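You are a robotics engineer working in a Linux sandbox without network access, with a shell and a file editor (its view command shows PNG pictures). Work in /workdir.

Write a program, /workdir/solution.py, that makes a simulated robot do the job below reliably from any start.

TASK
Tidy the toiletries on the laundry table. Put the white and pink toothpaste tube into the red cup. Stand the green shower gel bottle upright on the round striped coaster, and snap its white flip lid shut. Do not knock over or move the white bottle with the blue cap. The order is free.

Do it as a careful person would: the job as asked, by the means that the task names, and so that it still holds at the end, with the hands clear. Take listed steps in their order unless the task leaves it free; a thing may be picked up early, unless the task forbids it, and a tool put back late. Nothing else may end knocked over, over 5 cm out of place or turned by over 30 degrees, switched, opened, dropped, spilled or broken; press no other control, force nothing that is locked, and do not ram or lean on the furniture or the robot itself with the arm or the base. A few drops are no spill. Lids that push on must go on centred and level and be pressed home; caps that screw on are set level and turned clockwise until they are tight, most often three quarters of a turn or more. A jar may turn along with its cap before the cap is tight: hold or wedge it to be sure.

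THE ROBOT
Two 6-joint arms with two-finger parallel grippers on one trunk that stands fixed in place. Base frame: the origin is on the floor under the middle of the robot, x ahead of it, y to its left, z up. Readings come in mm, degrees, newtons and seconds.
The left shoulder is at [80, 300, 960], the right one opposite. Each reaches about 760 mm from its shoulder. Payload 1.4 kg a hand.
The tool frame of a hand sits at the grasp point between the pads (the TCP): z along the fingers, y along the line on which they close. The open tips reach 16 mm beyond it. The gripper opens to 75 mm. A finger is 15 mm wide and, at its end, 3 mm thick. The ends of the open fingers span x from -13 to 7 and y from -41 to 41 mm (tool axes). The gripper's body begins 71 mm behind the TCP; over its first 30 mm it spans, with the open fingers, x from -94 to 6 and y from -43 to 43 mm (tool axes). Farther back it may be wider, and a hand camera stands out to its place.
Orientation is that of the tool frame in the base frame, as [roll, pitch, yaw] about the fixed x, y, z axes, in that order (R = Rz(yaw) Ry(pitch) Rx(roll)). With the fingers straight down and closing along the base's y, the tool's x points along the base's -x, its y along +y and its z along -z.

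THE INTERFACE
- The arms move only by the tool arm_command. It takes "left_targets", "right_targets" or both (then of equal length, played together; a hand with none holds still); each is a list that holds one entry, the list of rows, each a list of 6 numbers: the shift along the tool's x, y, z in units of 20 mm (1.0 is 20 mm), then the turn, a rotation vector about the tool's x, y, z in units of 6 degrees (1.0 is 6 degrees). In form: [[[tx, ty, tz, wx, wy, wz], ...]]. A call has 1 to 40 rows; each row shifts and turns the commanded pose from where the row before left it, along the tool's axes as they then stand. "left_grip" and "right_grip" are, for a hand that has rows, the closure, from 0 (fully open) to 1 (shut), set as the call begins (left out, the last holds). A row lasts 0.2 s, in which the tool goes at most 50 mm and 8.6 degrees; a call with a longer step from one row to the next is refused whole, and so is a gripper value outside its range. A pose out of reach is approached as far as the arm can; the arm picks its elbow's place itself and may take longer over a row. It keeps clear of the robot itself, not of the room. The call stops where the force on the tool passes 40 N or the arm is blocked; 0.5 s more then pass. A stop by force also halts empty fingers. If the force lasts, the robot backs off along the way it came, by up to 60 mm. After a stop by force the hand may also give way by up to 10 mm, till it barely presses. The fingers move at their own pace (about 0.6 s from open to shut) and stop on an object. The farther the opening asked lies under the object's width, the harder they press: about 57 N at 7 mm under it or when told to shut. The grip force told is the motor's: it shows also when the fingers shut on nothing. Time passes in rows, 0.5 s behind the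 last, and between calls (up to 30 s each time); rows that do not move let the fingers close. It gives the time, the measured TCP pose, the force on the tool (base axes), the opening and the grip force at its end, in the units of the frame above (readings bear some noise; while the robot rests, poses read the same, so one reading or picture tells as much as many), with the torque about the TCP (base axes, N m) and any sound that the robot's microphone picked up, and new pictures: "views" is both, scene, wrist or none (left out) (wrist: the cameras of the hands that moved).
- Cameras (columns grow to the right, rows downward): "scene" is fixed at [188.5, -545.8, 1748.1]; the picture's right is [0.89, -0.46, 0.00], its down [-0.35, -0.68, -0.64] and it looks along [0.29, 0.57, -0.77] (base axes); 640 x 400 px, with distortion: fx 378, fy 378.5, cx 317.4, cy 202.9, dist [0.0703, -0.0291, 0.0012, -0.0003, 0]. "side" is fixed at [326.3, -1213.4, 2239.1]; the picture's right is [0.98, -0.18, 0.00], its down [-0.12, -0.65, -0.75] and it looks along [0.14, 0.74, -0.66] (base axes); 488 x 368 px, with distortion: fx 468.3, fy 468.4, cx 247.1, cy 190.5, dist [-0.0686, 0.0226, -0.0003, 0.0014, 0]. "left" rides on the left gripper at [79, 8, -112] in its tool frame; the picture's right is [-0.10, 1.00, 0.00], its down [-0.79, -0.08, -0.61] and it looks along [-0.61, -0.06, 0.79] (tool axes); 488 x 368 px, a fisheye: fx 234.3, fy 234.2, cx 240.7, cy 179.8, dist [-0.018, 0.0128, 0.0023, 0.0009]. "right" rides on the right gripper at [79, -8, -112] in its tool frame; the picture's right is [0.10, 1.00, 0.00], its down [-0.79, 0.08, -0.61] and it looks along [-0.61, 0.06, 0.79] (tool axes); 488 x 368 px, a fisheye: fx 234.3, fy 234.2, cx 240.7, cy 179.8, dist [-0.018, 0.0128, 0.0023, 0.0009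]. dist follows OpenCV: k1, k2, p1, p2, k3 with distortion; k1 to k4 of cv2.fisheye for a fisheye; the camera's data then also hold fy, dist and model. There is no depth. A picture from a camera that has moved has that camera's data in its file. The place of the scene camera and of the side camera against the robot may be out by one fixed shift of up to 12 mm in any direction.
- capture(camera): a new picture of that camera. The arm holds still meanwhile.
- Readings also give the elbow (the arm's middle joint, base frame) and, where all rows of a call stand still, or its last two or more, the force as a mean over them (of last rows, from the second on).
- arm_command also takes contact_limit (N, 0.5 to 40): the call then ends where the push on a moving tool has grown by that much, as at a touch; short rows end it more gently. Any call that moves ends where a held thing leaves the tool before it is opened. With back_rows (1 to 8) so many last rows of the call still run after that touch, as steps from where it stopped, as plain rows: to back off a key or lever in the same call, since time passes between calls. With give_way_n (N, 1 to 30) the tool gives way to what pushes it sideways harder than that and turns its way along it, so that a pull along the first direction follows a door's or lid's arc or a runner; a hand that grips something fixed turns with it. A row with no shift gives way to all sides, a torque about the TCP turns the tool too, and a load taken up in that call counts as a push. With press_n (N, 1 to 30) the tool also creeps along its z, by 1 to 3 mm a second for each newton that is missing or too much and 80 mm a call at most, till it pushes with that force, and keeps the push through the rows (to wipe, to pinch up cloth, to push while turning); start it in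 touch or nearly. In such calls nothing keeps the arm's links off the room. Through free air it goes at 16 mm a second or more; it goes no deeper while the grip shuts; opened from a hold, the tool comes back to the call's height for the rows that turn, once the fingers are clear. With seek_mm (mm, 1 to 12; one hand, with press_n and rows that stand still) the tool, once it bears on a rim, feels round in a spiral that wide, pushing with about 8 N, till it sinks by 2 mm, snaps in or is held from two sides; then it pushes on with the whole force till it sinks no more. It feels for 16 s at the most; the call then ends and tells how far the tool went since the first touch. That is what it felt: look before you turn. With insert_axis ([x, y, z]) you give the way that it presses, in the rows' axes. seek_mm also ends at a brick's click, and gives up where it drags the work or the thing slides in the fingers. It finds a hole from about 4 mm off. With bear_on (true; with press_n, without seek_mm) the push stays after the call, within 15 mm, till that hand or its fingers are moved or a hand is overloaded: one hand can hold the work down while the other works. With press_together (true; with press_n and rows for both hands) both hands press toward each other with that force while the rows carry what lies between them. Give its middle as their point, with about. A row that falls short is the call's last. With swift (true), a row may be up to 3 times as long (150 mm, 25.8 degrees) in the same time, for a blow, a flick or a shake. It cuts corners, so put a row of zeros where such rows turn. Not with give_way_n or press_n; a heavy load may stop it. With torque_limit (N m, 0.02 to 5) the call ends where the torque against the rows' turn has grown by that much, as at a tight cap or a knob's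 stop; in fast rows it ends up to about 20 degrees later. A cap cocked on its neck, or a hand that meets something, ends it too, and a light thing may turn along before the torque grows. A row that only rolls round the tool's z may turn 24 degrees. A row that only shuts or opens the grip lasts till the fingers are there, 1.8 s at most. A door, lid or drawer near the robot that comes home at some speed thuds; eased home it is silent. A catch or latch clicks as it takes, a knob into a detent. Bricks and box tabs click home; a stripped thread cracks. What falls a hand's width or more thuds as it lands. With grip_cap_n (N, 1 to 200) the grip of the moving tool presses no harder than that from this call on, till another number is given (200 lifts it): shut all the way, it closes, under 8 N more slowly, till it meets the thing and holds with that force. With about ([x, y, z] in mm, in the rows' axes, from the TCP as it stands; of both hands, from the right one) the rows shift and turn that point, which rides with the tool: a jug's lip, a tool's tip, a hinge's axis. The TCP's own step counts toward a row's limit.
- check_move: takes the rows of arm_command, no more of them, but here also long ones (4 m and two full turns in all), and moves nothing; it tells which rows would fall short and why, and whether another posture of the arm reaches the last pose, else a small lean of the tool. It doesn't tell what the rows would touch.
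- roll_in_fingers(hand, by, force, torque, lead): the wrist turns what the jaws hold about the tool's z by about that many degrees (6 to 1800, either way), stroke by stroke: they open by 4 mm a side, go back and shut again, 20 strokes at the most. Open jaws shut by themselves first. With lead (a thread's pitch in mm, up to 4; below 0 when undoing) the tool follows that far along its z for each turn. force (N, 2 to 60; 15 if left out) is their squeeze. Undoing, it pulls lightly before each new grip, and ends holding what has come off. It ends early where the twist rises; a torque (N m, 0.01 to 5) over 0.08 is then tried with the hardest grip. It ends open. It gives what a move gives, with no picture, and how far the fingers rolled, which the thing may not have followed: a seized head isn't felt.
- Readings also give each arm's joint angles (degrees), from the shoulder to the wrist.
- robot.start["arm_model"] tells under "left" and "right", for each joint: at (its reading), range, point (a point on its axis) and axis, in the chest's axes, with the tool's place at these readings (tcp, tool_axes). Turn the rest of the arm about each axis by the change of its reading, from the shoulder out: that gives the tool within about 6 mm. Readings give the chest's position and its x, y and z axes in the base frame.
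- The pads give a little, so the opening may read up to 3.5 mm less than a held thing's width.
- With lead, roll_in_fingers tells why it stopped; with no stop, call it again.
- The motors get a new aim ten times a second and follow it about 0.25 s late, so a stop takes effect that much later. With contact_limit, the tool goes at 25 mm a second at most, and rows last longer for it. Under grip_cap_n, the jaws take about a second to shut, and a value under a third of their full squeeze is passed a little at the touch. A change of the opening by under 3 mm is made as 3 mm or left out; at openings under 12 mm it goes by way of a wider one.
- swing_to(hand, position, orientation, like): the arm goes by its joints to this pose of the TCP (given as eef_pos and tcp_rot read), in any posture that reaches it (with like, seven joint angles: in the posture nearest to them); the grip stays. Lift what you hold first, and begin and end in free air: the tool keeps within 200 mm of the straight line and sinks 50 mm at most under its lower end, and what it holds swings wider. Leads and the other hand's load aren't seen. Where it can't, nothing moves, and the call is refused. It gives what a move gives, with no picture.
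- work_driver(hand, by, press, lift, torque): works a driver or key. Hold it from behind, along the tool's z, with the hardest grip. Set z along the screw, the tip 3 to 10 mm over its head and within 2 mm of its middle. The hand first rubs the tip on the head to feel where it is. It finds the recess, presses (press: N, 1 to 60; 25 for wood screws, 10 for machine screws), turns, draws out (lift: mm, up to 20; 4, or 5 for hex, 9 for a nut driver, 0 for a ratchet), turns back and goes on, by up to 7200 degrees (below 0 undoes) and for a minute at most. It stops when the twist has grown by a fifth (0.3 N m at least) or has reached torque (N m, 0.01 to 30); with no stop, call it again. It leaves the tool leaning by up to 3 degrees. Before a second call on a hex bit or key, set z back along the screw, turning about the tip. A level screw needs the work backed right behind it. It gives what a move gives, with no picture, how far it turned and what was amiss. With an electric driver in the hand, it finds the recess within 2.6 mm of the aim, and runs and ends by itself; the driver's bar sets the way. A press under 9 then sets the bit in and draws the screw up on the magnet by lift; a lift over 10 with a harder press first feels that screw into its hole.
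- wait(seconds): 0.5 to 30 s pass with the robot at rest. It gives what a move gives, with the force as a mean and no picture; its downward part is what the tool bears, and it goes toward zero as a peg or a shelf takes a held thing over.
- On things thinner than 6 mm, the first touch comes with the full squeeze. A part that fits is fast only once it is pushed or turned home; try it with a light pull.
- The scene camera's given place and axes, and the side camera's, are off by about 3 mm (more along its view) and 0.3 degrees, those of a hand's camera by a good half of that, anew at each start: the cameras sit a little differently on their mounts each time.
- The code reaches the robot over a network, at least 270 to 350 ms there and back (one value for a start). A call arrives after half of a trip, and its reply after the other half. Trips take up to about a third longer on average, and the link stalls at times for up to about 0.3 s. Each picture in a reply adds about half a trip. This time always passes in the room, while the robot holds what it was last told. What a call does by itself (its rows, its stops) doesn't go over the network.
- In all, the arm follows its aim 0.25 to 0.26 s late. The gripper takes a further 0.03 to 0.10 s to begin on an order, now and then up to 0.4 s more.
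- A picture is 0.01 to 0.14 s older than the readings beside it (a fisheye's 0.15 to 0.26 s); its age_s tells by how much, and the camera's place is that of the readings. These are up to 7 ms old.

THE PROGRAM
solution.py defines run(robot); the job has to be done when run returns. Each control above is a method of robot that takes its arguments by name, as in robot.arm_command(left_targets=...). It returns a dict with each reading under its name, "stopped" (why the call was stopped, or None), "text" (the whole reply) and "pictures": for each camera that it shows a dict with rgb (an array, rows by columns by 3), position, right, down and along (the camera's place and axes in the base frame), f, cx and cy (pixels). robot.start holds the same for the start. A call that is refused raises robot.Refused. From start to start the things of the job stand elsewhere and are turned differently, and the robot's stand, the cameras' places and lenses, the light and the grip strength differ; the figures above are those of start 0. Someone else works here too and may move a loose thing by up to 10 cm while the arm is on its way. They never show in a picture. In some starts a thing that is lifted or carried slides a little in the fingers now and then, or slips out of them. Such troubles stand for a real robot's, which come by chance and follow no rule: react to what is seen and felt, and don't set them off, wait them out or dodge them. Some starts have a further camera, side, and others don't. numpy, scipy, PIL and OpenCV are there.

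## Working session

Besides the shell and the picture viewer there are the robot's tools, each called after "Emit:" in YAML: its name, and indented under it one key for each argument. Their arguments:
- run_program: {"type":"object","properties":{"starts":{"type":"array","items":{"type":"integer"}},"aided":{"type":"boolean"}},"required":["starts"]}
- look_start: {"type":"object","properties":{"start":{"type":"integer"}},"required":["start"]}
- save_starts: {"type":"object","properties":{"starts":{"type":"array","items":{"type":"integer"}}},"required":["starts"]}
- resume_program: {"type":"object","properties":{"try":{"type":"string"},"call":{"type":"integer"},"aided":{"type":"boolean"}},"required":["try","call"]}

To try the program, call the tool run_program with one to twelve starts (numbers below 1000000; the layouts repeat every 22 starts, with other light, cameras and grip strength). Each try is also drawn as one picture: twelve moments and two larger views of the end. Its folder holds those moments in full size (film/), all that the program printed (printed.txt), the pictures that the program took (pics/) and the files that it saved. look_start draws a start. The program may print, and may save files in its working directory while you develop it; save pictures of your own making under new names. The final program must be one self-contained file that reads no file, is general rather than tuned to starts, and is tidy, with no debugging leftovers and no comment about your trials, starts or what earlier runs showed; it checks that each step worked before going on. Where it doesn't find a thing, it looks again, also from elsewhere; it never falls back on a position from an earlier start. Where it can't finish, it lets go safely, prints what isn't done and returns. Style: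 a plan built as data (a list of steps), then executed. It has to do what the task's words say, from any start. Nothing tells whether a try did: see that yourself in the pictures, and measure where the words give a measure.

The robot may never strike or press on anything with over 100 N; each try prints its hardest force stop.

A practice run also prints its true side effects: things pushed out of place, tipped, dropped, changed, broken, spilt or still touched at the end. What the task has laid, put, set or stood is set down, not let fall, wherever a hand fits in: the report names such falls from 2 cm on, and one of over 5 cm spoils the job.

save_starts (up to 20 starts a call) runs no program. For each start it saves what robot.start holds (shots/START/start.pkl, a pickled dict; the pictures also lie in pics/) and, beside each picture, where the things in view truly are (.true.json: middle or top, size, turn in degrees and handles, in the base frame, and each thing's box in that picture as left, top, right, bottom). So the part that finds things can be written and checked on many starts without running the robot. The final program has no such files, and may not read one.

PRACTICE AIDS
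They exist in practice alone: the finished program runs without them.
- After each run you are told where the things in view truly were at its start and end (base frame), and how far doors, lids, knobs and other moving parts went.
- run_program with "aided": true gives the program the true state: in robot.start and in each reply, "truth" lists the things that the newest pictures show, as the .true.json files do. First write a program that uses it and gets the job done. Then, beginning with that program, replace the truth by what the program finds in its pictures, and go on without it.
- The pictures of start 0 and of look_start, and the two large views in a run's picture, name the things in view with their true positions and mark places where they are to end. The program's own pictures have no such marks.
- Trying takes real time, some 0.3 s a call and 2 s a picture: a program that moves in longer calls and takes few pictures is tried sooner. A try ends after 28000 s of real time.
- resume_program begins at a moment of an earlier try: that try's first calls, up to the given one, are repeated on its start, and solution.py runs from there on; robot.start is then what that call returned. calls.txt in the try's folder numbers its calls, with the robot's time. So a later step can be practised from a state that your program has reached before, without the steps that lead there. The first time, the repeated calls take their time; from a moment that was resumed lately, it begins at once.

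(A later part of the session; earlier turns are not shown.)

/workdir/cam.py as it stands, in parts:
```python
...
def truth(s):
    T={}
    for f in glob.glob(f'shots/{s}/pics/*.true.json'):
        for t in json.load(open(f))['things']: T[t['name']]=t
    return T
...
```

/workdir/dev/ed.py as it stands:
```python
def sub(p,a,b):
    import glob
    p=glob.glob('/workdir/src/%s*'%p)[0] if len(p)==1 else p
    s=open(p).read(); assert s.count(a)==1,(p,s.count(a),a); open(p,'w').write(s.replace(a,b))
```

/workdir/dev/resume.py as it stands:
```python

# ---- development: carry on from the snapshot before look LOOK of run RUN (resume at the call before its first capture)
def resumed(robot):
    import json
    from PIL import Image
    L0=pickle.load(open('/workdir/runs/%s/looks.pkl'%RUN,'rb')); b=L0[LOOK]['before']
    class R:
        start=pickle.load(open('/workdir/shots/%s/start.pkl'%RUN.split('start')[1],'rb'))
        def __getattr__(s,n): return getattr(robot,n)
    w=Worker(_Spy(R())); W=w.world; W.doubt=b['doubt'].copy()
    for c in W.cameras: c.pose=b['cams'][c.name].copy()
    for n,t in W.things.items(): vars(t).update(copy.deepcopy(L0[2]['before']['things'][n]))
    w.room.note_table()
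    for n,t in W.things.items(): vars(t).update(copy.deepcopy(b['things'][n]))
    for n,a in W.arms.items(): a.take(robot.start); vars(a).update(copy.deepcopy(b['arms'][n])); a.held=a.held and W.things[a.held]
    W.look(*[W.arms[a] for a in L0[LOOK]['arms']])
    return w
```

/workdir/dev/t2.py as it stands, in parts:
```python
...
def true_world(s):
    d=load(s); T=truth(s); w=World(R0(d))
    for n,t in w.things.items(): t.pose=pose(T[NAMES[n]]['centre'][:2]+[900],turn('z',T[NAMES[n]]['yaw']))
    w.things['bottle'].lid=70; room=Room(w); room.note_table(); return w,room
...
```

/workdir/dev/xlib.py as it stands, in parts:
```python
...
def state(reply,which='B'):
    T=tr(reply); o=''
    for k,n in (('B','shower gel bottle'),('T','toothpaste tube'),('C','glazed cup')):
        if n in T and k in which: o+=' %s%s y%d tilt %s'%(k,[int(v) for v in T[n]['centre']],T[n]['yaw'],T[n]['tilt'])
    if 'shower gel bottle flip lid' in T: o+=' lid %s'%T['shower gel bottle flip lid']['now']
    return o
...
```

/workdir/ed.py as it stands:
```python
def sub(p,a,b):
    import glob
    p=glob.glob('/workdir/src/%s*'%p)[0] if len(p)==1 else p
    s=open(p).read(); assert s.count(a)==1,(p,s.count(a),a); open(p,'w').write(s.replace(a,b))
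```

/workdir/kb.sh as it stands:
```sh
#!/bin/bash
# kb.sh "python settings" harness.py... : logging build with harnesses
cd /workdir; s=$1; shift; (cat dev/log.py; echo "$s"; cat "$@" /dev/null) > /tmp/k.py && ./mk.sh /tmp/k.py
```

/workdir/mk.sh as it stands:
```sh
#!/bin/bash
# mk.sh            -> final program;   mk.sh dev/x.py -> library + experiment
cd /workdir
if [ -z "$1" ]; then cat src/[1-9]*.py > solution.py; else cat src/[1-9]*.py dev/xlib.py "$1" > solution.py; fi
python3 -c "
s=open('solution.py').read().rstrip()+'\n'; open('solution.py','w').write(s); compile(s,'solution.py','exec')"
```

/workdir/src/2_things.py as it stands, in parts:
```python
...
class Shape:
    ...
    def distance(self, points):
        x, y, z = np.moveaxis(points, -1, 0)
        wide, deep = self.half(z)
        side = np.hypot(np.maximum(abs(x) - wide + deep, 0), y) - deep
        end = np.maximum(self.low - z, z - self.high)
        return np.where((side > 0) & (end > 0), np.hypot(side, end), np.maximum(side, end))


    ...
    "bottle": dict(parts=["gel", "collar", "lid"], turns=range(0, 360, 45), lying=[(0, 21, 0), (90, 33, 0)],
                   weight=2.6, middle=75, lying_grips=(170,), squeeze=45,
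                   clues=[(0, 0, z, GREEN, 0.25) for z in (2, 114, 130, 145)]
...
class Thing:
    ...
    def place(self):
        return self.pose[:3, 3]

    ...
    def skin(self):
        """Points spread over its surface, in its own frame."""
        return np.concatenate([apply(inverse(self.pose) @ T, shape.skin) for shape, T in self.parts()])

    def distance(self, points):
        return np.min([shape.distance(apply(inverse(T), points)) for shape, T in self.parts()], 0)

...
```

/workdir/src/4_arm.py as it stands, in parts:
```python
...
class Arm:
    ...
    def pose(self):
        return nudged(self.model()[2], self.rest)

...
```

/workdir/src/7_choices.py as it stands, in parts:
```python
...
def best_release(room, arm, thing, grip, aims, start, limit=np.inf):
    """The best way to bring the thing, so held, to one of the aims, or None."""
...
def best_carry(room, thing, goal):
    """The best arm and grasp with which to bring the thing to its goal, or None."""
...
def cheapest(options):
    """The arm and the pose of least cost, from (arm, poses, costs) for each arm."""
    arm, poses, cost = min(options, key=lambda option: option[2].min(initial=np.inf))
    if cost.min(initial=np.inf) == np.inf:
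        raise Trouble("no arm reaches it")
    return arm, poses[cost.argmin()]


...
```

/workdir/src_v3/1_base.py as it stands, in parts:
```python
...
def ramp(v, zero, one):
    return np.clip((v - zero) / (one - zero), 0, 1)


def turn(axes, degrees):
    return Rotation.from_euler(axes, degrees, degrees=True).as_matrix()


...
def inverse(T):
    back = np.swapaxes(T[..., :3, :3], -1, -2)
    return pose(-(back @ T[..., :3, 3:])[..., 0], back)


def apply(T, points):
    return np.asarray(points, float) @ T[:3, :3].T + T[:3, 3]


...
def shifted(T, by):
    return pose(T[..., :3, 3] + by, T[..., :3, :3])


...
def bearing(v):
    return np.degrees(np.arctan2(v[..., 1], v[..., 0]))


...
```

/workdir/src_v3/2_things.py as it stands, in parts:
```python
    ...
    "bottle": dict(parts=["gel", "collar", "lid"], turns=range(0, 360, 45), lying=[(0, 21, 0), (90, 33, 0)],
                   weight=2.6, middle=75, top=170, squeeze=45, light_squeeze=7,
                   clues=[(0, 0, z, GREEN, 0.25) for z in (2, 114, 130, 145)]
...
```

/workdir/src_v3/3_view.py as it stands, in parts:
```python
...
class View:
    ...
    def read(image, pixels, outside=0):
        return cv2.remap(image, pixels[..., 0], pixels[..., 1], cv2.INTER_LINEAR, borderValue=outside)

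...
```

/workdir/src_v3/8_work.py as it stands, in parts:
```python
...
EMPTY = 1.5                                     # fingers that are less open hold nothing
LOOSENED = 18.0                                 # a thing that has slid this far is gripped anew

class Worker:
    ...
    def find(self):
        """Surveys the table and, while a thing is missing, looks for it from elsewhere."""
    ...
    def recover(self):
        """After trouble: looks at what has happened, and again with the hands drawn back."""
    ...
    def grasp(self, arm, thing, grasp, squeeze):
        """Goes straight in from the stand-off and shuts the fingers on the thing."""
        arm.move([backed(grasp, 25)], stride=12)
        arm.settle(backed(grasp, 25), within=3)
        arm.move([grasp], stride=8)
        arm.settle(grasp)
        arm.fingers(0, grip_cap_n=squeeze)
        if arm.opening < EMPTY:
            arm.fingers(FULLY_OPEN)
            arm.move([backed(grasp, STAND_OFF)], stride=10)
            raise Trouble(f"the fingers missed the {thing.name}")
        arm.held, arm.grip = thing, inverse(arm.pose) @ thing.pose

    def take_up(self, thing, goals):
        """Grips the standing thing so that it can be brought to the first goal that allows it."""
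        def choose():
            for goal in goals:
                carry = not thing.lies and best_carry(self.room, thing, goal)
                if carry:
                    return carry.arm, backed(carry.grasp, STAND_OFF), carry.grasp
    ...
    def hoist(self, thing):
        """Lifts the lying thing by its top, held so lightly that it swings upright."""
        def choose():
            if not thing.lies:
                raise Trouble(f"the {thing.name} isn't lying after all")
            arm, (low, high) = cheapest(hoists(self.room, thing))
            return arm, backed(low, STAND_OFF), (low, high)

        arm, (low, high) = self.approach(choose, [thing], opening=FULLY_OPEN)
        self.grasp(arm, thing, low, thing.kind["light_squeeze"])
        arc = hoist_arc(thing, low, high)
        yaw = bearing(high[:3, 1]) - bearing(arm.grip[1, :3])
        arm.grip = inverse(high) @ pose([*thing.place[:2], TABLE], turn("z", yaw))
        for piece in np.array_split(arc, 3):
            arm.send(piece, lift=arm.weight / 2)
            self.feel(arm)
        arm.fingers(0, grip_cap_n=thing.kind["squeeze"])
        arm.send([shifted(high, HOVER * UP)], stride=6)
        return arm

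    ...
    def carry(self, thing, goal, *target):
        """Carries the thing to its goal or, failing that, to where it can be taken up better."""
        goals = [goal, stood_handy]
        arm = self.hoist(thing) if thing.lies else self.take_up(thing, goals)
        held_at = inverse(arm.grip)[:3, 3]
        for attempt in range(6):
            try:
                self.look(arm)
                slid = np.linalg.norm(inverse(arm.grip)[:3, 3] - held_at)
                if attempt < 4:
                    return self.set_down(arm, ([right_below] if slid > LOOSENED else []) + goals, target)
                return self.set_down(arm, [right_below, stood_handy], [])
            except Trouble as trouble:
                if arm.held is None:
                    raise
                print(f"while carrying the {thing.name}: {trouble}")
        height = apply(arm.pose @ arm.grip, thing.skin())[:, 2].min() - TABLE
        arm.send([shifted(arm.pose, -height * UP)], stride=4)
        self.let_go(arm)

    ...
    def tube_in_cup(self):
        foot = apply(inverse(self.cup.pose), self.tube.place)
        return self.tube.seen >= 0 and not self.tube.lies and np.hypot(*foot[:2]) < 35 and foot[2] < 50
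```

```bash
cd /workdir && export OPENBLAS_NUM_THREADS=1 && python3 - <<'E'
from ed import sub
sub('8','''        arm.held, arm.grip = thing, inverse(arm.pose) @ thing.pose

    def take_up(self, thing, goals):
        """Grips the standing thing so that it can be brought to the first goal that allows it."""
        def choose():
            for goal in goals:
                carry = not thing.lies and best_carry(self.room, thing, goal)
''','''        if thing.lies:
            askew = (bearing(thing.pose[:3, 2]) - bearing(arm.pose[:3, 1])) % 180 - 90
            pinch = arm.pose[:3, 3]
            thing.pose = pose(pinch, turn("z", -askew)) @ shifted(thing.pose, -pinch)
        arm.held, arm.grip = thing, inverse(arm.pose) @ thing.pose

    def needs_hoisting(self, thing):
        return thing is self.bottle and thing.lies

    def take_up(self, thing, goals):
        """Grips the thing firmly, so that it can be brought to the first goal that allows it."""
        def choose():
            for goal in goals:
                carry = not self.needs_hoisting(thing) and best_carry(self.room, thing, goal)
''')
sub('8','''        self.grasp(arm, thing, low, thing.kind["light_squeeze"])''','''        self.grasp(arm, thing, low, LIGHT_SQUEEZE)''')
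sub('8','''LOOSENED = 18.0 ''','''LIGHT_SQUEEZE = 7.0                             # lets the bottle swing between the fingers
LOOSENED = 18.0 ''')
sub('2',""" squeeze=45, light_squeeze=7,""",""" squeeze=45,""") if 'light_squeeze' in open('src/2_things.py').read() else None
sub('8','''        goals = [goal, stood_handy]
        arm = self.hoist(thing) if thing.lies else self.take_up(thing, goals)
''','''        goals = [goal, stood_handy, laid_handy] if thing.lies else [goal, stood_handy]
        arm = self.hoist(thing) if self.needs_hoisting(thing) else self.take_up(thing, goals)
''')
E
grep -n "light_squeeze\|lying_grip" src/*
cat > dev/x_rigid.py <<'E'

# ---- development: lying tube, firm grip
def run(robot):
    w=resumed(robot); t=w.tube
    for i,(goal,grips) in enumerate([(laid_handy,(25,))]+[(in_cup,(80,25))]*3):
        t.kind['lying_grips']=grips
        try:
            if t.pose is None: w.find()
            w.carry(t,goal,*([w.cup] if goal is in_cup else []))
        except Trouble as e: print('trouble',e); w.recover()
        print(i,t.pose is not None and (t.place.round(),round(t.lean),t.seen),state(w.arms[1].reply,'T'))
        if t.pose is not None and w.tube_in_cup(): break
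    raise SystemError('end of experiment')
E
./kb.sh "RUN='025_start21'; LOOK=-1" dev/resume.py dev/x_rigid.py && (python3 dev/t9.py bottle 44; python3 dev/t2.py 0 22)
```

```text
src/2_things.py:131:                   weight=2.6, middle=75, lying_grips=(170,), squeeze=45,
src/2_things.py:138:                 weight=1.3, middle=55, lying_grips=(80, 25), squeeze=14,
src/7_choices.py:87:    height, flip, slant, tilt, askew = grid(thing.kind["lying_grips"], (0, 180), range(-60, 61, 10),
src/7_choices.py:183:    high = pose([*thing.place[:2], TABLE + thing.kind["lying_grips"][0]],
32 [752. -13.] r748 10 ['NONE']
Counter({'on_coaster': 33, 'stood_handy': 10, 'NONE': 1})
 0 park1 park1 | lid l h  65 d  4 32N | bot c 47 l h  34 d 22 -> l h  28 d 22 way 1,1 up 33 lean 0 lw40 | tub c 59 l h  16 d 15 -> l h  -8 d 15 way 1,1 up132 lean 0 lw18 1.5s
 1 park1 park1 | lid l h  66 d  2 34N | bot c 42 l h  28 d 22 -> l h  22 d 22 way 1,1 up 33 lean 0 lw44 | tub c 70 r h  50 d  7 -> r h  17 d  7 way 1,2 up132 lean 0 lw18 1.0s
 2 park2 park1 | lid l h -66 d  1 28N | bot c 47 l h  19 d  7 -> l h   4 d  7 way 1,1 up 33 lean 0 lw14 | tub c 66 r h   4 d 15 -> r h -14 d  0 way 1,1 up126 lean15 lw16 1.2s
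 3 park2 park2 | lid l h  61 d  5 29N | bot c 40 l h  35 d 22 -> l h  38 d 22 way 1,1 up 33 lean 0 lw32 | tub c 67 r h -56 d  7 -> r h -41 d  7 way 1,2 up132 lean 0 lw18 1.5s
 4 park2 park1 | lid l h  61 d -2 28N | bot c 40 l h   4 d 15 -> l h   3 d 15 way 1,1 up 33 lean 0 lw15 | tub c 97 r h  19 d 22 -> r h   3 d  1 way 1,2 up104 lean22 lw 5 1.5s
 5 park2 park1 | lid l h  64 d  4 31N | bot c 45 l h  51 d 15 -> l h  -1 d 15 way 1,1 up 33 lean 0 lw13 | tub c 61 r h -40 d 15 -> r h -10 d  0 way 1,1 up126 lean15 lw13 1.8s
 6 park2 park1 | lid r h -65 d  3 28N | bot c 50 l h  11 d  0 -> l h  -9 d -0 way 1,1 up 33 lean 0 lw17 | tub c 60 r h -54 d 22 -> r h -32 d 16 way 1,2 up130 lean 8 lw14 1.0s
 7 park2 park1 | lid r h -64 d  2 31N | bot c 47 l h  57 d 15 -> l h  26 d 15 way 1,1 up 33 lean 0 lw45 | tub c 58 r h  14 d 15 -> r h -17 d  1 way 1,1 up126 lean15 lw20 1.1s
 8 park2 park1 | lid l h  65 d  2 33N | bot c 35 l h  19 d 22 -> l h  25 d 22 way 2,1 up 33 lean 0 lw20 | tub c 56 r h  -4 d  7 -> r h   2 d -0 way 1,2 up130 lean 8 lw14 0.5s
 9 park2 park1 | lid l h  63 d  3 33N | bot c 35 l h   2 d 22 -> l h   3 d 22 way 1,1 up 33 lean 0 lw25 | tub c 66 r h -48 d 15 -> r h -15 d  1 way 1,1 up126 lean15 lw14 0.6s
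10 park2 park1 | lid r h  65 d  4 31N | bot c 47 l h  37 d 15 -> l h   4 d 15 way 1,1 up 33 lean 0 lw17 | tub c 67 r h   7 d 15 -> r h -14 d  0 way 1,1 up126 lean15 lw15 0.8s
11 park2 park1 | lid l h  59 d -1 28N | bot c 41 l h  59 d 15 -> l h  38 d 15 way 1,1 up 33 lean 0 lw24 | tub c 70 l h   1 d  7 -> l h  13 d -0 way 1,1 up130 lean 8 lw16 0.6s
12 park2 park1 | lid l h  65 d -1 30N | bot c 40 l h   4 d 22 -> l h  -6 d 22 way 1,1 up 33 lean 0 lw19 | tub c 62 r h  26 d 22 -> r h   4 d  8 way 1,2 up126 lean15 lw16 0.6s
13 park2 park1 | lid l h  65 d  0 32N | bot c 37 l h  28 d 22 -> l h  23 d 22 way 1,1 up 33 lean 0 lw43 | tub c 46 r h -27 d 22 -> r h -20 d 22 way 1,2 up132 lean 0 lw17 1.0s
14 park1 park1 | lid l h  65 d  4 32N | bot c 36 l h  10 d 22 -> l h  17 d 22 way 1,1 up 33 lean 0 lw15 | tub c 55 l h -50 d  7 -> l h   3 d  7 way 1,2 up132 lean 0 lw22 0.6s
15 park1 park1 | lid l h -64 d  2 30N | bot c 46 l h  30 d 22 -> l h  19 d 22 way 1,1 up 33 lean 0 lw37 | tub c 66 l h -33 d 15 -> l h   1 d  0 way 1,1 up126 lean15 lw13 0.7s
16 park2 park1 | lid l h -64 d  4 30N | bot c 40 l h  23 d 22 -> l h  13 d 22 way 1,1 up 33 lean 0 lw36 | tub c 68 r h  14 d  7 -> r h  -9 d -0 way 1,2 up130 lean 8 lw20 0.7s
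17 park2 park1 | lid r h -65 d  3 32N | bot c 45 l h  38 d 22 -> l h  28 d 22 way 1,1 up 33 lean 0 lw43 | tub c 56 r h  19 d 22 -> r h -13 d 22 way 1,2 up132 lean 0 lw20 0.8s
18 park2 park1 | lid l h -64 d  5 31N | bot c 47 l h -20 d  0 -> l h -19 d -0 way 2,1 up 33 lean 0 lw15 | tub c 57 r h  11 d 15 -> r h -12 d  7 way 1,2 up130 lean 8 lw21 0.7s
19 park2 park1 | lid l h  64 d  5 30N | bot c 43 l h  19 d 22 -> l h  15 d 22 way 1,1 up 33 lean 0 lw15 | tub c 76 r h   7 d 15 -> r h -15 d  1 way 1,1 up126 lean15 lw15 0.6s
20 park2 park1 | lid l h  64 d -1 29N | bot c 43 l h  -2 d 22 -> l h  50 d 22 way 1,1 up 33 lean 0 lw30 | tub c 54 r h -55 d 15 -> r h  -7 d  7 way 1,2 up130 lean 8 lw13 0.8s
21 park2 park1 | lid l h  53 d  2 34N | bot c 34 l h  -0 d 22 -> l h  15 d 22 way 1,1 up 33 lean 0 lw41 | tub c 45 r h  -8 d 22 -> r h -28 d 22 way 1,2 up132 lean 0 lw15 0.6s
```

Emit:
resume_program:
  try: "025_start21"
  call: 31
  aided: true

```text
start 21: the program crashed; ended at 265 s after 111 calls; force stops 0; side effects: none; picture: runs/027_start21/film.png
truly, at the start (base frame, mm): toothpaste tube middle [557.0, -318.0, 982.0], turned 168.0 degrees; glazed cup middle [579.0, -71.0, 945.0], turned -59.0 degrees; shower gel bottle middle [373.0, 245.0, 988.0], turned -155.0 degrees; beaded coaster middle [583.0, 338.0, 904.0], turned 90.0 degrees; shower gel bottle flip lid middle [380.0, 230.0, 1097.0], turned to 70.0 degrees (shut 0.0, open 150.0); cream cleaner middle [899.0, 53.0, 1003.0], turned 159.0 degrees; laundry table right drawer middle [516.0, -423.0, 798.0], slid to 0.0 (shut 0.0, open 270.0); laundry table left drawer middle [516.0, 82.0, 798.0], slid to 0.0 (shut 0.0, open 270.0)
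truly, at the end (base frame, mm): toothpaste tube middle [574.0, -69.0, 987.0], turned -135.0 degrees; glazed cup middle [579.0, -71.0, 945.0], turned -57.0 degrees; shower gel bottle middle [373.0, 245.0, 988.0], turned -155.0 degrees; beaded coaster middle [583.0, 338.0, 904.0], turned 90.0 degrees; shower gel bottle flip lid middle [380.0, 230.0, 1097.0], turned to 70.0 degrees (shut 0.0, open 150.0); cream cleaner middle [899.0, 53.0, 1003.0], turned 159.0 degrees; laundry table left drawer middle [516.0, 82.0, 798.0], slid to 0.0 (shut 0.0, open 270.0); cream cleaner flip lid middle [899.0, 53.0, 1110.0], turned to -0.0 degrees (shut 0.0, open 150.0); spray bottle trigger middle [450.0, -653.0, 1125.0], turned to -0.0 degrees (shut 0.0, open 20.0); laundry table right drawer middle [516.0, -423.0, 798.0], slid to 0.0 (shut 0.0, open 270.0)
truly, parts that move: shower gel bottle flip lid turns from 0 (shut) to 150 (open) degrees: 70 at the start, 70 to 70 on the way, 70 at the end; laundry table right drawer slides from 0 (shut) to 270 (open) mm: 0 at the start, 0 to 0 on the way, 0 at the end; laundry table left drawer slides from 0 (shut) to 270 (open) mm: 0 at the start, 0 to 0 on the way, 0 at the end; fuse box main breaker turns from -28 (shut) to 28 (open) degrees: 28 at the start, 28 to 28 on the way, 28 at the end; fuse box lights breaker turns from -28 (shut) to 28 (open) degrees: 28 at the start, 28 to 28 on the way, 28 at the end; fuse box sockets breaker turns from -28 (shut) to 28 (open) degrees: 28 at the start, 28 to 28 on the way, 28 at the end; fuse box cover turns from 0 (shut) to 100 (open) degrees: -0 at the start, -0 to -0 on the way, -0 at the end; spray bottle trigger turns from 0 (shut) to 20 (open) degrees: -0 at the start, -0 to -0 on the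 way, -0 at the end
0 (array([506.,  50., 920.]), 95, 1)  T[443, -2, 911] y129 tilt 96 lid 70.0
trouble the tube has slipped out of the fingers
1 (array([504.,  54., 921.]), 96, 1)  T[443, -2, 911] y129 tilt 96 lid 70.0
2 (array([576., -68., 904.]), 1, 1)  T[443, -2, 911] y129 tilt 96 lid 70.0
Traceback (most recent call last):
  File "solution.py", line 1699, in run
    raise SystemError('end of experiment')
SystemError: end of experiment
```

```bash
cd /workdir && cat sh.sh && cut -c1-210 runs/027_start21/log.txt | head -120
```

```text
#!/bin/bash
# sh.sh START [RUN]: compact log (held thing only)
d=$(ls -d /workdir/runs/${2}*_start$1 | tail -1)
python3 - $d <<'P'
import sys,re
last=None
for l in open(sys.argv[1]+'/log.txt'):
    l=l.rstrip()
    if ' settle ' in l and 'stopped' not in l or ' let_go n0' in l: continue
    if l.startswith('LOOK'):
        p=l.split(' | '); keep=[q for q in p[1:6] if q[:3] in('bot','tub') and not re.search(r'^\w+ (-?[0-4] ){3}l[0-2]/[0-2]$',q) or re.search(r'[!]|LOST|@',q) or max([abs(int(x)) for x in re.findall(r' (-?\d+)',q)[:3]]+[0])>6]
        print(p[0].split(' #')[0].replace('LOOK','L'),*keep,sep=' | ')
    else:
        l=re.sub(r' t\d+| n\d+| e \[[^\]]*\] [\d.]+| Fz \S+| lid \S+|; the commanded.*|stopped in row \d+ \(\w+ hand\)','',l); print(re.sub(r' +',' ',l)[:130])
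P
LOOK0 #3 r 1.3s | cup 2 2 -0 | cle 2 3 -0 | bot 2 2 -1 l0/0 | coa 2 3 0 | tub 2 1 1 l97/96 | lid 70/70.0
   r#4 t66 travel n4 [ 494 -368  976] e [-1. -1.  1.] 0.4 lift 0 Fz -0.8 op 75.0 0.1  
LOOK1 #7 r 0.9s | cup 2 2 -0 | cle 2 3 -0 | bot 2 2 -1 l0/0 | coa 2 3 0 | tub 2 1 2 l97/96 | lid 70/70.0
   r#8 t71 grasp n1 [ 514 -366  943] e [-1.  0.  2.] 0.1 lift 0 Fz -0.3 op 75.0 0.1  
   r#9 t73 grasp n1 [ 527 -366  922] e [-0. -0.  2.] 0.4 lift 0 Fz 1.4 op 75.0 0.0  
   r#10 t74 settle n1 [ 527 -366  918] e [-0.  0. -1.] 0.4 lift 0 Fz 0.2 op 75.0 0.1  
   r#12 t81 take_up n1 [ 528 -366  938] e [-1. -0. -5.] 0.8 lift 1 Fz -2.9 op 36.0 14.0  T[467, -368, 932] y93 tilt 95 lid 70.0 
LOOK2 #16 r 2.1s | cup 2 2 -0 | cle 1 2 -0 | bot 2 2 -1 l0/0 | coa 2 2 0 | tub 2 1 1 l95/96 | lid 70/70.0
   r#17 t90 travel n16 [468 -71 960] e [-2.  1.  1.] 0.5 lift 1 Fz -3.1 op 36.0 14.6  T[412, -92, 954] y112 tilt 96 lid 70.0 
LOOK3 #21 r 2.4s | cup 1 2 -0 | cle 1 2 -0 | bot 1 2 -1 l0/0 | coa 1 2 0 | tub 0 1 1 l95/96 | lid 70/70.0
   r#22 t98 travel n6 [489  33 943] e [-3.  1.  1.] 0.4 lift 1 Fz -3.8 op 36.0 14.3  T[442, -4, 935] y129 tilt 97 lid 70.0 
LOOK4 #26 r 4.1s | cup 1 2 -0 | cle 1 3 -0 | bot 1 2 -1 l0/0 | coa 1 3 0 | tub? 0 1 1 l95/97 | lid 70/70.0
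   r#28 t108 settle n1 [491  32 942] e [-2.  0. -0.] 0.7 lift 1 Fz -3.1 op 36.0 14.2  T[442, -3, 935] y129 tilt 97 lid 70.0 
   r#29 t109 settle n1 [493  33 939] e [ 0.  1. -3.] 0.4 lift 1 Fz -3.4 op 36.0 13.8  T[443, -2, 932] y129 tilt 97 lid 70.0 
   r#30 t110 settle n1 [493  33 939] e [ 1.  1. -2.] 0.4 lift 1 Fz -0.5 op 36.0 14.4  T[444, -2, 932] y129 tilt 98 lid 70.0 
   r#31 t112 set_down n1 [491  32 918] e [-1. -0. -6.] 0.8 lift 1 Fz 0.2 op 36.0 14.0  T[442, -2, 912] y129 tilt 97 lid 70.0 
   r#32 t113 settle n1 [492  32 921] e [-1.  0. -4.] 0.6 lift 1 Fz -2.2 op 36.0 13.6  T[442, -2, 914] y129 tilt 97 lid 70.0 
   r#33 t114 settle n1 [493  33 925] e [0. 1. 0.] 0.2 lift 1 Fz -0.4 op 36.0 13.9  T[443, -1, 918] y129 tilt 98 lid 70.0 
   r#34 t116 set_down n1 [492  33 917] e [-0.  1.  2.] 0.2 lift 0 Fz 3.8 op 35.8 14.6  T[443, -2, 912] y129 tilt 96 lid 70.0 
   r#35 t118 let_go n0 [492  33 917] e [0. 0. 0.] 0.0 lift 0 Fz 0.0 op 35.8 13.6  T[443, -2, 912] y129 tilt 96 lid 70.0 
   r#37 t122 let_go n1 [466  12 971] e [ 1. -0. -5.] 0.5 lift 0 Fz -2.0 op 74.9 0.0  
LOOK5 #40 r 1.1s | cup 1 3 -0 | cle 1 3 -0 | bot 1 2 -1 l0/0 | coa 1 3 0 | tub -0 1 1 l95/96 | lid 70/70.0
   r#41 t131 travel n14 [ 259 -301 1129] e [-1. -1. -1.] 0.2 lift 0 Fz -4.8 op 74.9 0.0  
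   l#42 t136 travel n15 [ 363   13 1000] e [-1.  0.  1.] 0.1 lift 0 Fz -2.3 op 75.0 0.1  
LOOK6 #45 l 0.9s | cup 1 2 -0 | cle 1 3 -0 | bot 1 2 -1 l0/0 | coa 1 2 0 | tub 0 2 1 l96/96 | lid 65/70.0
   l#46 t144 travel n5 [419  -9 987] e [-1.  0.  2.] 0.3 lift 0 Fz -4.2 op 75.0 0.2  
LOOK7 #49 l 0.8s | cup 1 2 -0 | cle 1 3 -0 | bot 1 2 -1 l0/0 | coa 1 2 0 | tub 1 2 1 l96/96 | lid 70/70.0
   l#50 t150 settle n1 [420 -10 986] e [-0. -1.  0.] 0.2 lift 0 Fz 2.7 op 75.0 0.1  
   l#51 t151 grasp n1 [433  -2 942] e [-0.  2. -6.] 0.7 lift 0 Fz -1.1 op 75.0 0.0  
   l#52 t153 settle n1 [434  -3 947] e [ 1.  1. -1.] 0.3 lift 0 Fz 0.9 op 75.0 0.1  
   l#53 t154 grasp n1 [442   1 926] e [0. 1. 1.] 0.2 lift 0 Fz 2.1 op 75.0 0.0  
   l#55 t161 take_up n1 [444   1 951] e [ 2. -0.  1.] 0.9 lift 0 Fz 0.6 op 27.2 0.1  T[440, 0, 911] y130 tilt 96 lid 70.0 stopped in row 6 (left hand): the held thing left the tool; the commanded pose is now th
   l#57 t163 recover n0 [444   2 950] e [0. 0. 0.] 0.0 lift 0 Fz -0.2 op 0.6 0.2  
LOOK8 #60 l 5.0s | cup 1 3 -0 | cle 1 2 -0 | bot 1 2 -1 l0/0 | coa 1 2 0 | tub 1 2 1 l96/96 | lid 70/70.0
   l#61 t177 travel n16 [ 260  301 1131] e [0. 1. 1.] 0.7 lift 0 Fz -3.2 op 0.6 0.1  
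LOOK9 #65 lr 1.2s | cup 2 2 -0 | cle 1 2 -0 | bot 1 2 -1 l0/0 | coa 2 2 1 | tub 1 2 1 l96/96 | lid 70/70.0
   l#66 t189 travel n14 [ 372   41 1016] e [-1. -0.  1.] 0.5 lift 0 Fz -3.2 op 75.0 0.0  
LOOK10 #69 l 0.9s | cup 1 2 -0 | cle 1 2 -0 | bot 1 2 -1 l0/0 | coa 1 2 1 | tub 1 2 1 l96/96 | lid 65/70.0
   l#70 t196 travel n4 [417  -8 988] e [-1. -0.  2.] 0.4 lift 0 Fz -2.5 op 75.0 0.1  
LOOK11 #73 l 1.1s | cup 1 2 -0 | cle 1 2 -0 | bot 1 1 -1 l0/0 | coa 1 2 1 | tub 1 2 1 l96/96 | lid 65/70.0
   l#74 t203 settle n1 [417  -8 985] e [-1. -1. -0.] 0.1 lift 0 Fz -2.2 op 75.0 0.0  
   l#75 t205 grasp n1 [431  -1 948] e [ 0.  1. -0.] 0.3 lift 0 Fz 1.9 op 75.0 0.0  
   l#76 t207 grasp n1 [440   2 929] e [1. 1. 4.] 0.6 lift 0 Fz 1.2 op 75.0 0.0  
   l#77 t208 settle n1 [439   2 924] e [ 1.  1. -1.] 0.3 lift 0 Fz 1.7 op 75.0 0.1  
   l#79 t214 take_up n1 [439   3 945] e [-1.  0. -1.] 0.3 lift 1 Fz -2.1 op 45.1 14.9  T[439, 1, 933] y130 tilt 90 lid 70.0 
LOOK12 #83 l 3.3s | cup 2 2 -0 | cle 1 2 -0 | bot 1 1 -1 l0/0 | coa 1 2 1 | tub 1 2 5 l77/80 | lid 70/70.0
   l#84 t226 travel n22 [ 417   -8 1062] e [-0. -1. -5.] 0.8 lift 1 Fz -0.2 op 45.0 14.2  T[425, -17, 1062] y-147 tilt 22 lid 70.0 
LOOK13 #88 l 2.1s | cup 1 2 -0 | cle 1 2 -0 | bot 1 1 -1 l0/0 | coa 1 2 1 | tub 2 3 -1 l22/22 | lid 65/70.0
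   l#89 t234 travel n10 [ 514  -25 1084] e [-0.  2. -0.] 0.4 lift 1 Fz -2.5 op 44.8 13.4  T[522, -32, 1088] y-120 tilt 25 lid 70.0 
LOOK14 #93 l 2.3s | cup 2 2 -0 | cle 2 2 -0 | bot 2 1 -1 l0/0 | coa 2 1 1 | tub 3 3 -2 l25/25 | lid 65/70.0
   l#94 t242 travel n8 [ 571  -61 1116] e [0. 1. 5.] 0.9 lift 1 Fz -1.8 op 44.8 13.3  T[577, -73, 1113] y-135 tilt 1 lid 70.0 
LOOK15 #98 l 1.9s | cup 2 2 -0 | cle 2 2 -0 | bot 2 1 -1 l0/0 | coa 2 1 1 | tub 2 3 -1 l1/1 | lid 70/70.0
   l#99 t249 settle n1 [ 572  -61 1108] e [ 0.  0. -3.] 0.7 lift 1 Fz 1.8 op 44.8 13.7  T[578, -72, 1104] y-135 tilt 1 lid 70.0 
   l#100 t250 settle n1 [ 572  -61 1108] e [ 1. -0. -4.] 0.6 lift 1 Fz 0.2 op 44.8 12.8  T[579, -72, 1104] y-136 tilt 1 lid 70.0 
   l#101 t251 settle n1 [ 573  -62 1100] e [  1.  -1. -11.] 1.1 lift 1 Fz 0.2 op 44.2 9.9  T[580, -73, 1096] y-138 tilt 3 lid 70.0 
   l#102 t254 set_down n1 [ 571  -61 1004] e [ -1.  -0. -12.] 1.7 lift 1 Fz 0.4 op 44.2 10.2  T[579, -72, 999] y-138 tilt 3 lid 70.0 
   l#103 t256 settle n1 [ 572  -62 1015] e [ 0. -1. -1.] 0.3 lift 1 Fz 0.0 op 44.2 10.0  T[580, -73, 1011] y-138 tilt 1 lid 70.0 
   l#104 t258 set_down n1 [567 -58 996] e [ -5.   3. -10.] 2.2 lift 0 Fz -0.4 op 44.2 9.9  T[576, -69, 992] y-138 tilt 4 lid 70.0 
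   l#105 t259 let_go n0 [567 -59 996] e [0. 0. 0.] 0.0 lift 0 Fz -0.4 op 44.2 9.8  T[576, -69, 992] y-138 tilt 3 lid 70.0 
   l#107 t263 let_go n1 [ 527  -26 1033] e [ 1. -1. -5.] 0.4 lift 0 Fz 0.5 op 75.0 0.0  
LOOK16 #110 l 1.6s | cup 2 2 -0 | cle 2 2 -0 | bot 2 1 -1 l0/0 | coa 2 1 1 | tub 1 2 -1 l1/0 | lid 80/70.0
```

```bash
cd /workdir && export OPENBLAS_NUM_THREADS=1
python3 - <<'E'
from ed import sub
sub('7',"np.maximum((ground + 1 - tips[..., 2]).max(1), 0)","np.maximum((ground - 0.5 - tips[..., 2]).max(1), 0)")
sub('7',"with the open tips just over the table.","with the open tips just touching the table.")
sub('7',"20 * ramp(bite, 11, 4) + ramp(palm, 15, 0) * 20\n    good = (bite > 4) & (palm > 1)","30 * ramp(bite, 13, 5) + 20 * ramp(palm, 15, 0)\n    good = (bite > 5) & (palm > 1)")
E
for d in runs/01[5-9]* runs/02*; do [ -f $d/log.txt ] && echo -n "$(basename $d): $(grep -i 'click' $d/log.txt | grep -o 'lift -[0-9]*' | tr '\n' ' ') "; done; echo; head -5 runs/027_start21/calls.txt | cut -c1-250; ls runs/027_start21
cat > dev/t12.py <<'E'
# planning coverage when one thing is moved by 60..100 mm
import sys; sys.path[:0]=['/workdir','/workdir/dev']
from t2 import *
from multiprocessing import Pool
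def job(i):
    rng=np.random.default_rng(i); w,room=true_world(i%22); name=['cup','coaster','tube','bottle'][i//22%4]; t=w.things[name]; p=t.pose
    for a in w.arms.values(): a.reading=a.home
    while 1:
        d=turn('z',rng.uniform(0,360))[:,0]*rng.uniform(60,100); t.pose=shifted(p,d)
        if min(o.distance(apply(t.pose,t.skin())).min() for o in w.known if o is not t)>15 and t.place[0]>room.low[0]-15: break
    o=[]; B=w.things['bottle']
    for f in (folds,presses):
        try: cheapest(f(room,B))
        except Trouble: o.append('NO'+f.__name__)
    B.lid=0
    for th,goal in ((B,on_coaster),(w.things['tube'],in_cup)):
        for step in range(3):
            for g in (goal,stood_handy):
                c=best_carry(room,th,g)
                if c: break
            if not c: o.append('NOGRASP'+th.name); break
            a=c.arm; grip=inverse(c.grasp)@th.pose; r=best_release(room,a,th,grip,g(room,a,th),c.grasp); th.pose=r.final@grip
            if g is goal: break
            o.append('handy')
        else: o.append('NOREL'+th.name)
    r=min(np.hypot(*(p[:3,3]+d-a.base)[:2]) for a in w.arms.values())
    return i%22,name,(p[:3,3]+d)[:2].round(),'r%d'%r,o
R=Pool(2).map(job,range(int(sys.argv[1])),1)
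print(*[' '.join(map(str,r)) for r in R if 'NO' in str(r[4])],sep='\n')
print(Counter((r[1],' '.join(r[4])) for r in R))
E
time python3 dev/t12.py 176
```

```text
015_start1: lift -22  015_start10: lift -18  015_start4:  015_start5: lift -12  015_start7: lift -12  015_start8: lift -20  017_start4: lift -20  017_start6: lift -10  017_start7: lift -10  017_start8: lift -18  018_start1: lift -20  018_start10: lift -18  018_start5: lift -10  018_start7: lift -10  019_start11: lift -10  019_start13: lift -16  019_start14: lift -18  019_start15: lift -10  019_start16: lift -16  019_start18: lift -10  019_start19: lift -23  019_start20: lift -16  020_start13: lift -16  020_start15: lift -10  020_start20: lift -18  020_start7: lift -10  024_start2: lift -3  024_start21: lift -10  025_start21:  026_start21:  027_start21:  
1 0.2 s capture
2 0.8 s capture
3 8.2 s arm_command
4 11.1 s arm_command
5 11.4 s capture
calls.txt
film
film.png
log.txt
looks.pkl
pics
plays.pkl
printed.txt
solution.py
6 coaster [811.  84.] r781 ['handy', 'handy', 'handy', 'NORELbottle']
5 cup [835. -18.] r824 ['handy', 'handy', 'handy', 'NORELtube']
10 cup [ 889. -243.] r831 ['handy', 'handy', 'handy', 'NORELtube']
1 tube [754. -85.] r726 ['NOGRASPtube']
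16 tube [ 589. -299.] r528 ['NOGRASPtube']
Counter({('bottle', ''): 44, ('coaster', ''): 43, ('tube', ''): 42, ('cup', ''): 41, ('cup', 'handy handy handy NORELtube'): 2, ('tube', 'NOGRASPtube'): 2, ('cup', 'handy'): 1, ('coaster', 'handy handy handy NORELbottle'): 1})
real	1m5.372s
user	2m6.392s
sys	0m1.723s
```

Emit:
save_starts:
  starts: [5001,17234,90210,123456,250007,333333,480121,555001,640987,777002,888123,999001]

```text
shots/5001: start.pkl, pics/000_scene.true.json, pics/000_right.true.json, pics/000_left.true.json, pics/000_side.true.json
shots/17234: start.pkl, pics/000_scene.true.json, pics/000_right.true.json, pics/000_left.true.json, pics/000_side.true.json
shots/90210: start.pkl, pics/000_scene.true.json, pics/000_right.true.json, pics/000_left.true.json, pics/000_side.true.json
shots/123456: start.pkl, pics/000_scene.true.json, pics/000_right.true.json, pics/000_left.true.json, pics/000_side.true.json
shots/250007: start.pkl, pics/000_scene.true.json, pics/000_right.true.json, pics/000_left.true.json, pics/000_side.true.json
shots/333333: start.pkl, pics/000_scene.true.json, pics/000_right.true.json, pics/000_left.true.json, pics/000_side.true.json
shots/480121: start.pkl, pics/000_scene.true.json, pics/000_right.true.json, pics/000_left.true.json, pics/000_side.true.json
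shots/555001: start.pkl, pics/000_scene.true.json, pics/000_right.true.json, pics/000_left.true.json, pics/000_side.true.json
shots/640987: start.pkl, pics/000_scene.true.json, pics/000_right.true.json, pics/000_left.true.json, pics/000_side.true.json
shots/777002: start.pkl, pics/000_scene.true.json, pics/000_right.true.json, pics/000_left.true.json, pics/000_side.true.json
shots/888123: start.pkl, pics/000_scene.true.json, pics/000_right.true.json, pics/000_left.true.json, pics/000_side.true.json
shots/999001: start.pkl, pics/000_scene.true.json, pics/000_right.true.json, pics/000_left.true.json, pics/000_side.true.json
```

```bash
cd /workdir && cat t1.sh && cat dev/t1.py | head -40 && ls shots | tr '\n' ' ' && grep -n "ground - 0.5\|bite > 5" src/7_choices.py
```

```text
#!/bin/bash
# t1.sh [x]: first look on the 40 saved starts; prints only the doubtful ones
cd /workdir; export OPENBLAS_NUM_THREADS=1
python3 dev/t1.py 0 20 $1 > /tmp/t1a.txt & python3 dev/t1.py 20 40 $1 > /tmp/t1b.txt; wait
cat /tmp/t1a.txt /tmp/t1b.txt | python3 -c "
import sys,re,numpy as np
n=0
for l in sys.stdin:
    n+=1; E=np.array(re.findall(r'\| \w+ +(-?\d+) +(-?\d+)',l),float)
    if re.search('LOST|[?!]|LYING',l) or abs(E-np.median(E,0)).max()>6 or not re.search('lid (65|70|75)',l): print(l.rstrip())
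print(n,'starts')"
import sys,time; sys.path[:0]=['/workdir']
from cam import *
import glob as G
for f in sorted(G.glob('/workdir/src/[1-5]*.py')): exec(compile(open(f).read(),f,'exec'))
NAMES={'bottle':'shower gel bottle','tube':'toothpaste tube','cup':'glazed cup','coaster':'beaded coaster','cleaner':'cream cleaner'}
class R0:
    def __init__(s,d): s.start=d
if __name__=='__main__':
  for s in range(int(sys.argv[1]),int(sys.argv[2])):
    d=load(s); T=truth(s)
    if len(sys.argv)>3: d['pictures'].pop('side')
    w=World(R0(d)); t0=time.process_time(); w.look(pictures=d['pictures']); o='%2d %.1fs'%(s,time.process_time()-t0)
    for n,t in w.things.items():
        if t.pose is None: o+=' | %s LOST'%n; continue
        e=t.place[:2]-T[NAMES[n]]['centre'][:2]; g,sh=w.match(t)
        o+=' | %s %3.0f %3.0f %.2f%s'%(n[:3],*e,g/max(sh,1),['?','','!'][t.seen])
        if n in('bottle','tube'): o+=' y%4.0f%s'%((bearing(t.pose[:3,0])-T[NAMES[n]]['yaw']+180)%360-180,' LYING' if t.lean>10 else '')
    print(o,'lid',w.things['bottle'].lid)
0 1 10 11 12 123456 13 14 15 16 17 17234 18 19 2 20 21 22 23 24 25 250007 26 27 28 29 3 30 31 32 33 333333 34 35 36 37 38 39 4 480121 5 5001 555001 6 640987 7 777002 8 888123 9 90210 999001 93:    back = np.maximum((ground - 0.5 - tips[..., 2]).max(1), 0) / -axes[:, 2, 2]
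100:    good = (bite > 5) & (palm > 1)
```

```bash
cd /workdir && export OPENBLAS_NUM_THREADS=1
(for s in 5001 17234 90210 123456 250007 333333; do python3 dev/t1.py $s $((s+1)); done) > /tmp/a.txt & (for s in 480121 555001 640987 777002 888123 999001; do python3 dev/t1.py $s $((s+1)); done) > /tmp/b.txt; wait; cat /tmp/a.txt /tmp/b.txt
python3 - <<'E'
import sys; sys.path[:0]=['/workdir']
from cam import *
for s in (5001,17234,90210,123456):
    a,b=truth(s),truth(s%22)
    print(s,[(a[n]['centre'],b[n]['centre']) for n in ('toothpaste tube','glazed cup')])
E
```

```text
5001 4.0s | cup   0   5 0.94 | cle   1   5 1.07 | bot  -0   5 0.86 y   3 | coa   0   6 1.22 | tub  -1   5 0.92 y  -1 lid 70
17234 4.6s | cup  -9   8 1.01 | cle  -9   8 1.04 | bot  -9   8 0.93 y  -1 | coa  -9   8 1.22 | tub  -9   8 1.09 y  -1 lid 65
90210 4.3s | cup  -2   7 0.89 | cle  -3   6 1.00 | bot  -4   6 1.02 y   1 | coa  -3   6 1.20 | tub  -2   7 0.97 y   1 lid 65
123456 4.6s | cup  -0  -3 0.99 | cle  -0  -3 1.05 | bot  -1  -4 1.05 y  -1 | coa   0  -2 1.21 | tub  -1  -4 0.97 y  -1 lid 70
250007 5.4s | cup  10  -3 1.20 | cle  12  -2 1.07 | bot   9  -1 1.10 y   1 | coa  11  -0 0.77 | tub  10  -4 1.03 y  -0 lid 75
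333333 5.9s | cup   1  -6 1.03 | cle   0  -5 1.05 | bot   0  -7 0.83 y  -1 | coa   0  -5 1.34 | tub   1  -5 1.02 y   0 lid 70
480121 4.5s | cup   4  -6 0.93 | cle   5  -7 1.02 | bot   4  -5 1.01 y  -0 | coa   5  -5 1.27 | tub   4  -6 0.90 y   1 lid 70
555001 5.3s | cup  -1  -2 0.90 | cle  -1  -1 1.04 | bot  -2  -2 0.79 y   2 | coa  -2  -1 0.86 | tub  -2  -0 1.04 y  -1 lid 75
640987 5.4s | cup   1  10 1.12 | cle   0  11 1.06 | bot  -0   8 0.98 y  -1 | coa  -0  10 0.86 | tub   2   9 1.07 y   1 lid 70
777002 4.2s | cup  -3  -7 1.12 | cle  -3  -7 1.08 | bot  -4  -7 1.05 y   1 | coa  -3  -7 0.77 | tub  -3  -6 0.95 y   0 lid 65
888123 4.9s | cup   0  -3 0.93 | cle   1  -3 1.07 | bot  -1  -3 1.04 y  -0 | coa   1  -2 0.97 | tub  -0  -4 0.99 y  -1 lid 65
999001 3.9s | cup   0  -4 0.91 | cle   0  -3 1.09 | bot  -0  -4 1.04 y   0 | coa   1  -3 0.88 | tub   0  -4 0.94 y   0 lid 70
5001 [([480.0, -182.0, 982.0], [480.0, -182.0, 982.0]), ([761.0, -111.0, 945.0], [761.0, -111.0, 945.0])]
17234 [([678.0, -21.0, 982.0], [678.0, -21.0, 982.0]), ([681.0, 76.0, 945.0], [681.0, 76.0, 945.0])]
90210 [([623.0, -370.0, 982.0], [623.0, -370.0, 982.0]), ([801.0, -210.0, 945.0], [801.0, -210.0, 945.0])]
123456 [([539.0, 21.0, 982.0], [539.0, 21.0, 982.0]), ([691.0, 123.0, 945.0], [691.0, 123.0, 945.0])]
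```

```bash
cd /workdir && export OPENBLAS_NUM_THREADS=1 && python3 - <<'E'
from ed import sub
sub('7','''    cost = askew / 2 + abs(dip - 25) / 5 + (height - 112) / 4
    return tools[askew < 36], cost[askew < 36]
''','''    by_faces, by_edges = askew < 36, askew > 78
    cost = np.where(by_faces, askew / 2, 150 - askew) + abs(dip - 25) / 5 + (height - 112) / 4
    return tools[by_faces | by_edges], cost[by_faces | by_edges]
''')
E
sed -i "s/name=\['cup','coaster','tube','bottle'\]\[i\/\/22%4\]/name=sys.argv[2] if len(sys.argv)>2 else ['cup','coaster','tube','bottle'][i\/\/22%4]/" dev/t12.py
python3 dev/t12.py 176 tube; python3 dev/t2.py 0 22 | grep -o "tub c *[0-9]*" | tr '\n' ' '
./mk.sh; awk 'length>110{print FILENAME": "FNR": "length}' src/*; python3 -m pyflakes solution.py 2>&1 | head
python3 - <<'E'
import re,ast,collections
s=open('/workdir/solution.py').read(); t=ast.parse(s)
names=[n.name for n in ast.walk(t) if isinstance(n,(ast.FunctionDef,ast.ClassDef))]+[x.id for n in t.body if isinstance(n,ast.Assign) for y in n.targets for x in ast.walk(y) if isinstance(x,ast.Name)]
print([n for n in set(names) if len(re.findall(r'\b%s\b'%n,s))<2])
print(collections.Counter(min(len(l)//10*10,120) for l in s.split('\n')))
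E
```

```text
Counter({('tube', ''): 175, ('tube', 'handy'): 1})
tub c 59 tub c 70 tub c 66 tub c 67 tub c 97 tub c 61 tub c 60 tub c 58 tub c 56 tub c 66 tub c 67 tub c 70 tub c 62 tub c 46 tub c 55 tub c 66 tub c 68 tub c 56 tub c 57 tub c 76 tub c 54 tub c 45 src/2_things.py: 43: 111
python3.13: No module named pyflakes
['run']
Counter({0: 269, 30: 180, 70: 157, 20: 155, 90: 150, 40: 145, 80: 141, 60: 134, 50: 118, 100: 72, 10: 68, 110: 2})
```

```bash
cd /workdir && export OPENBLAS_NUM_THREADS=1 && python3 - <<'E'
from ed import sub
sub('2','''        self.skin = here[np.linspace(1, len(levels) - 2, len(levels) // 5 + 2).astype(int), ::6].reshape(-1, 3)
''','''        some = np.linspace(1, len(levels) - 2, len(levels) // 5 + 2).astype(int)
        self.skin = here[some, ::6].reshape(-1, 3)
''')
sub('5','''        if bottle.pose is not None and bottle.seen > 0 and bottle.lid != 0:
''','''        if bottle.pose is not None and (bottle.lid is None or bottle.seen > 0 and bottle.lid != 0):
''')
sub('8','''        """Lifts the lying thing by its top, held so lightly that it swings upright."""''','''        """Lifts the lying bottle by its top, held so lightly that it swings upright."""''')
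sub('8','''        if thing.lies:
            askew''','''        if thing.lies:                          # the fingers have turned it into line
            askew''')
E
./mk.sh && python3 dev/t1.py 3 4 && python3 dev/t11.py 22 && wc solution.py
```

```text
 3 3.2s | cup   5  -1 0.88 | cle   5  -1 1.07 | bot   4  -2 1.04 y  -1 | coa   5  -1 0.95 | tub   5  -2 0.97 y  -0 lid 70
1 [759. -31.] r749 -10 ['NONE'] 0.1s | 13 [ 644. -290.] r584 -30 ['NONE'] 0.2s | 16 [ 690. -241.] r633 -90 ['NONE'] 0.1s | 19 [ 793. -170.] r743 10 ['NONE'] 0.1s | 20 [ 766. -120.] r728 -10 ['NONE'] 0.1s
Counter({'stood_handy in_cup': 10, 'NONE': 5, 'laid_handy stood_handy in_cup': 4, 'laid_handy in_cup': 2, 'in_cup': 1}) 6.5
 1591  9605 79630 solution.py
```

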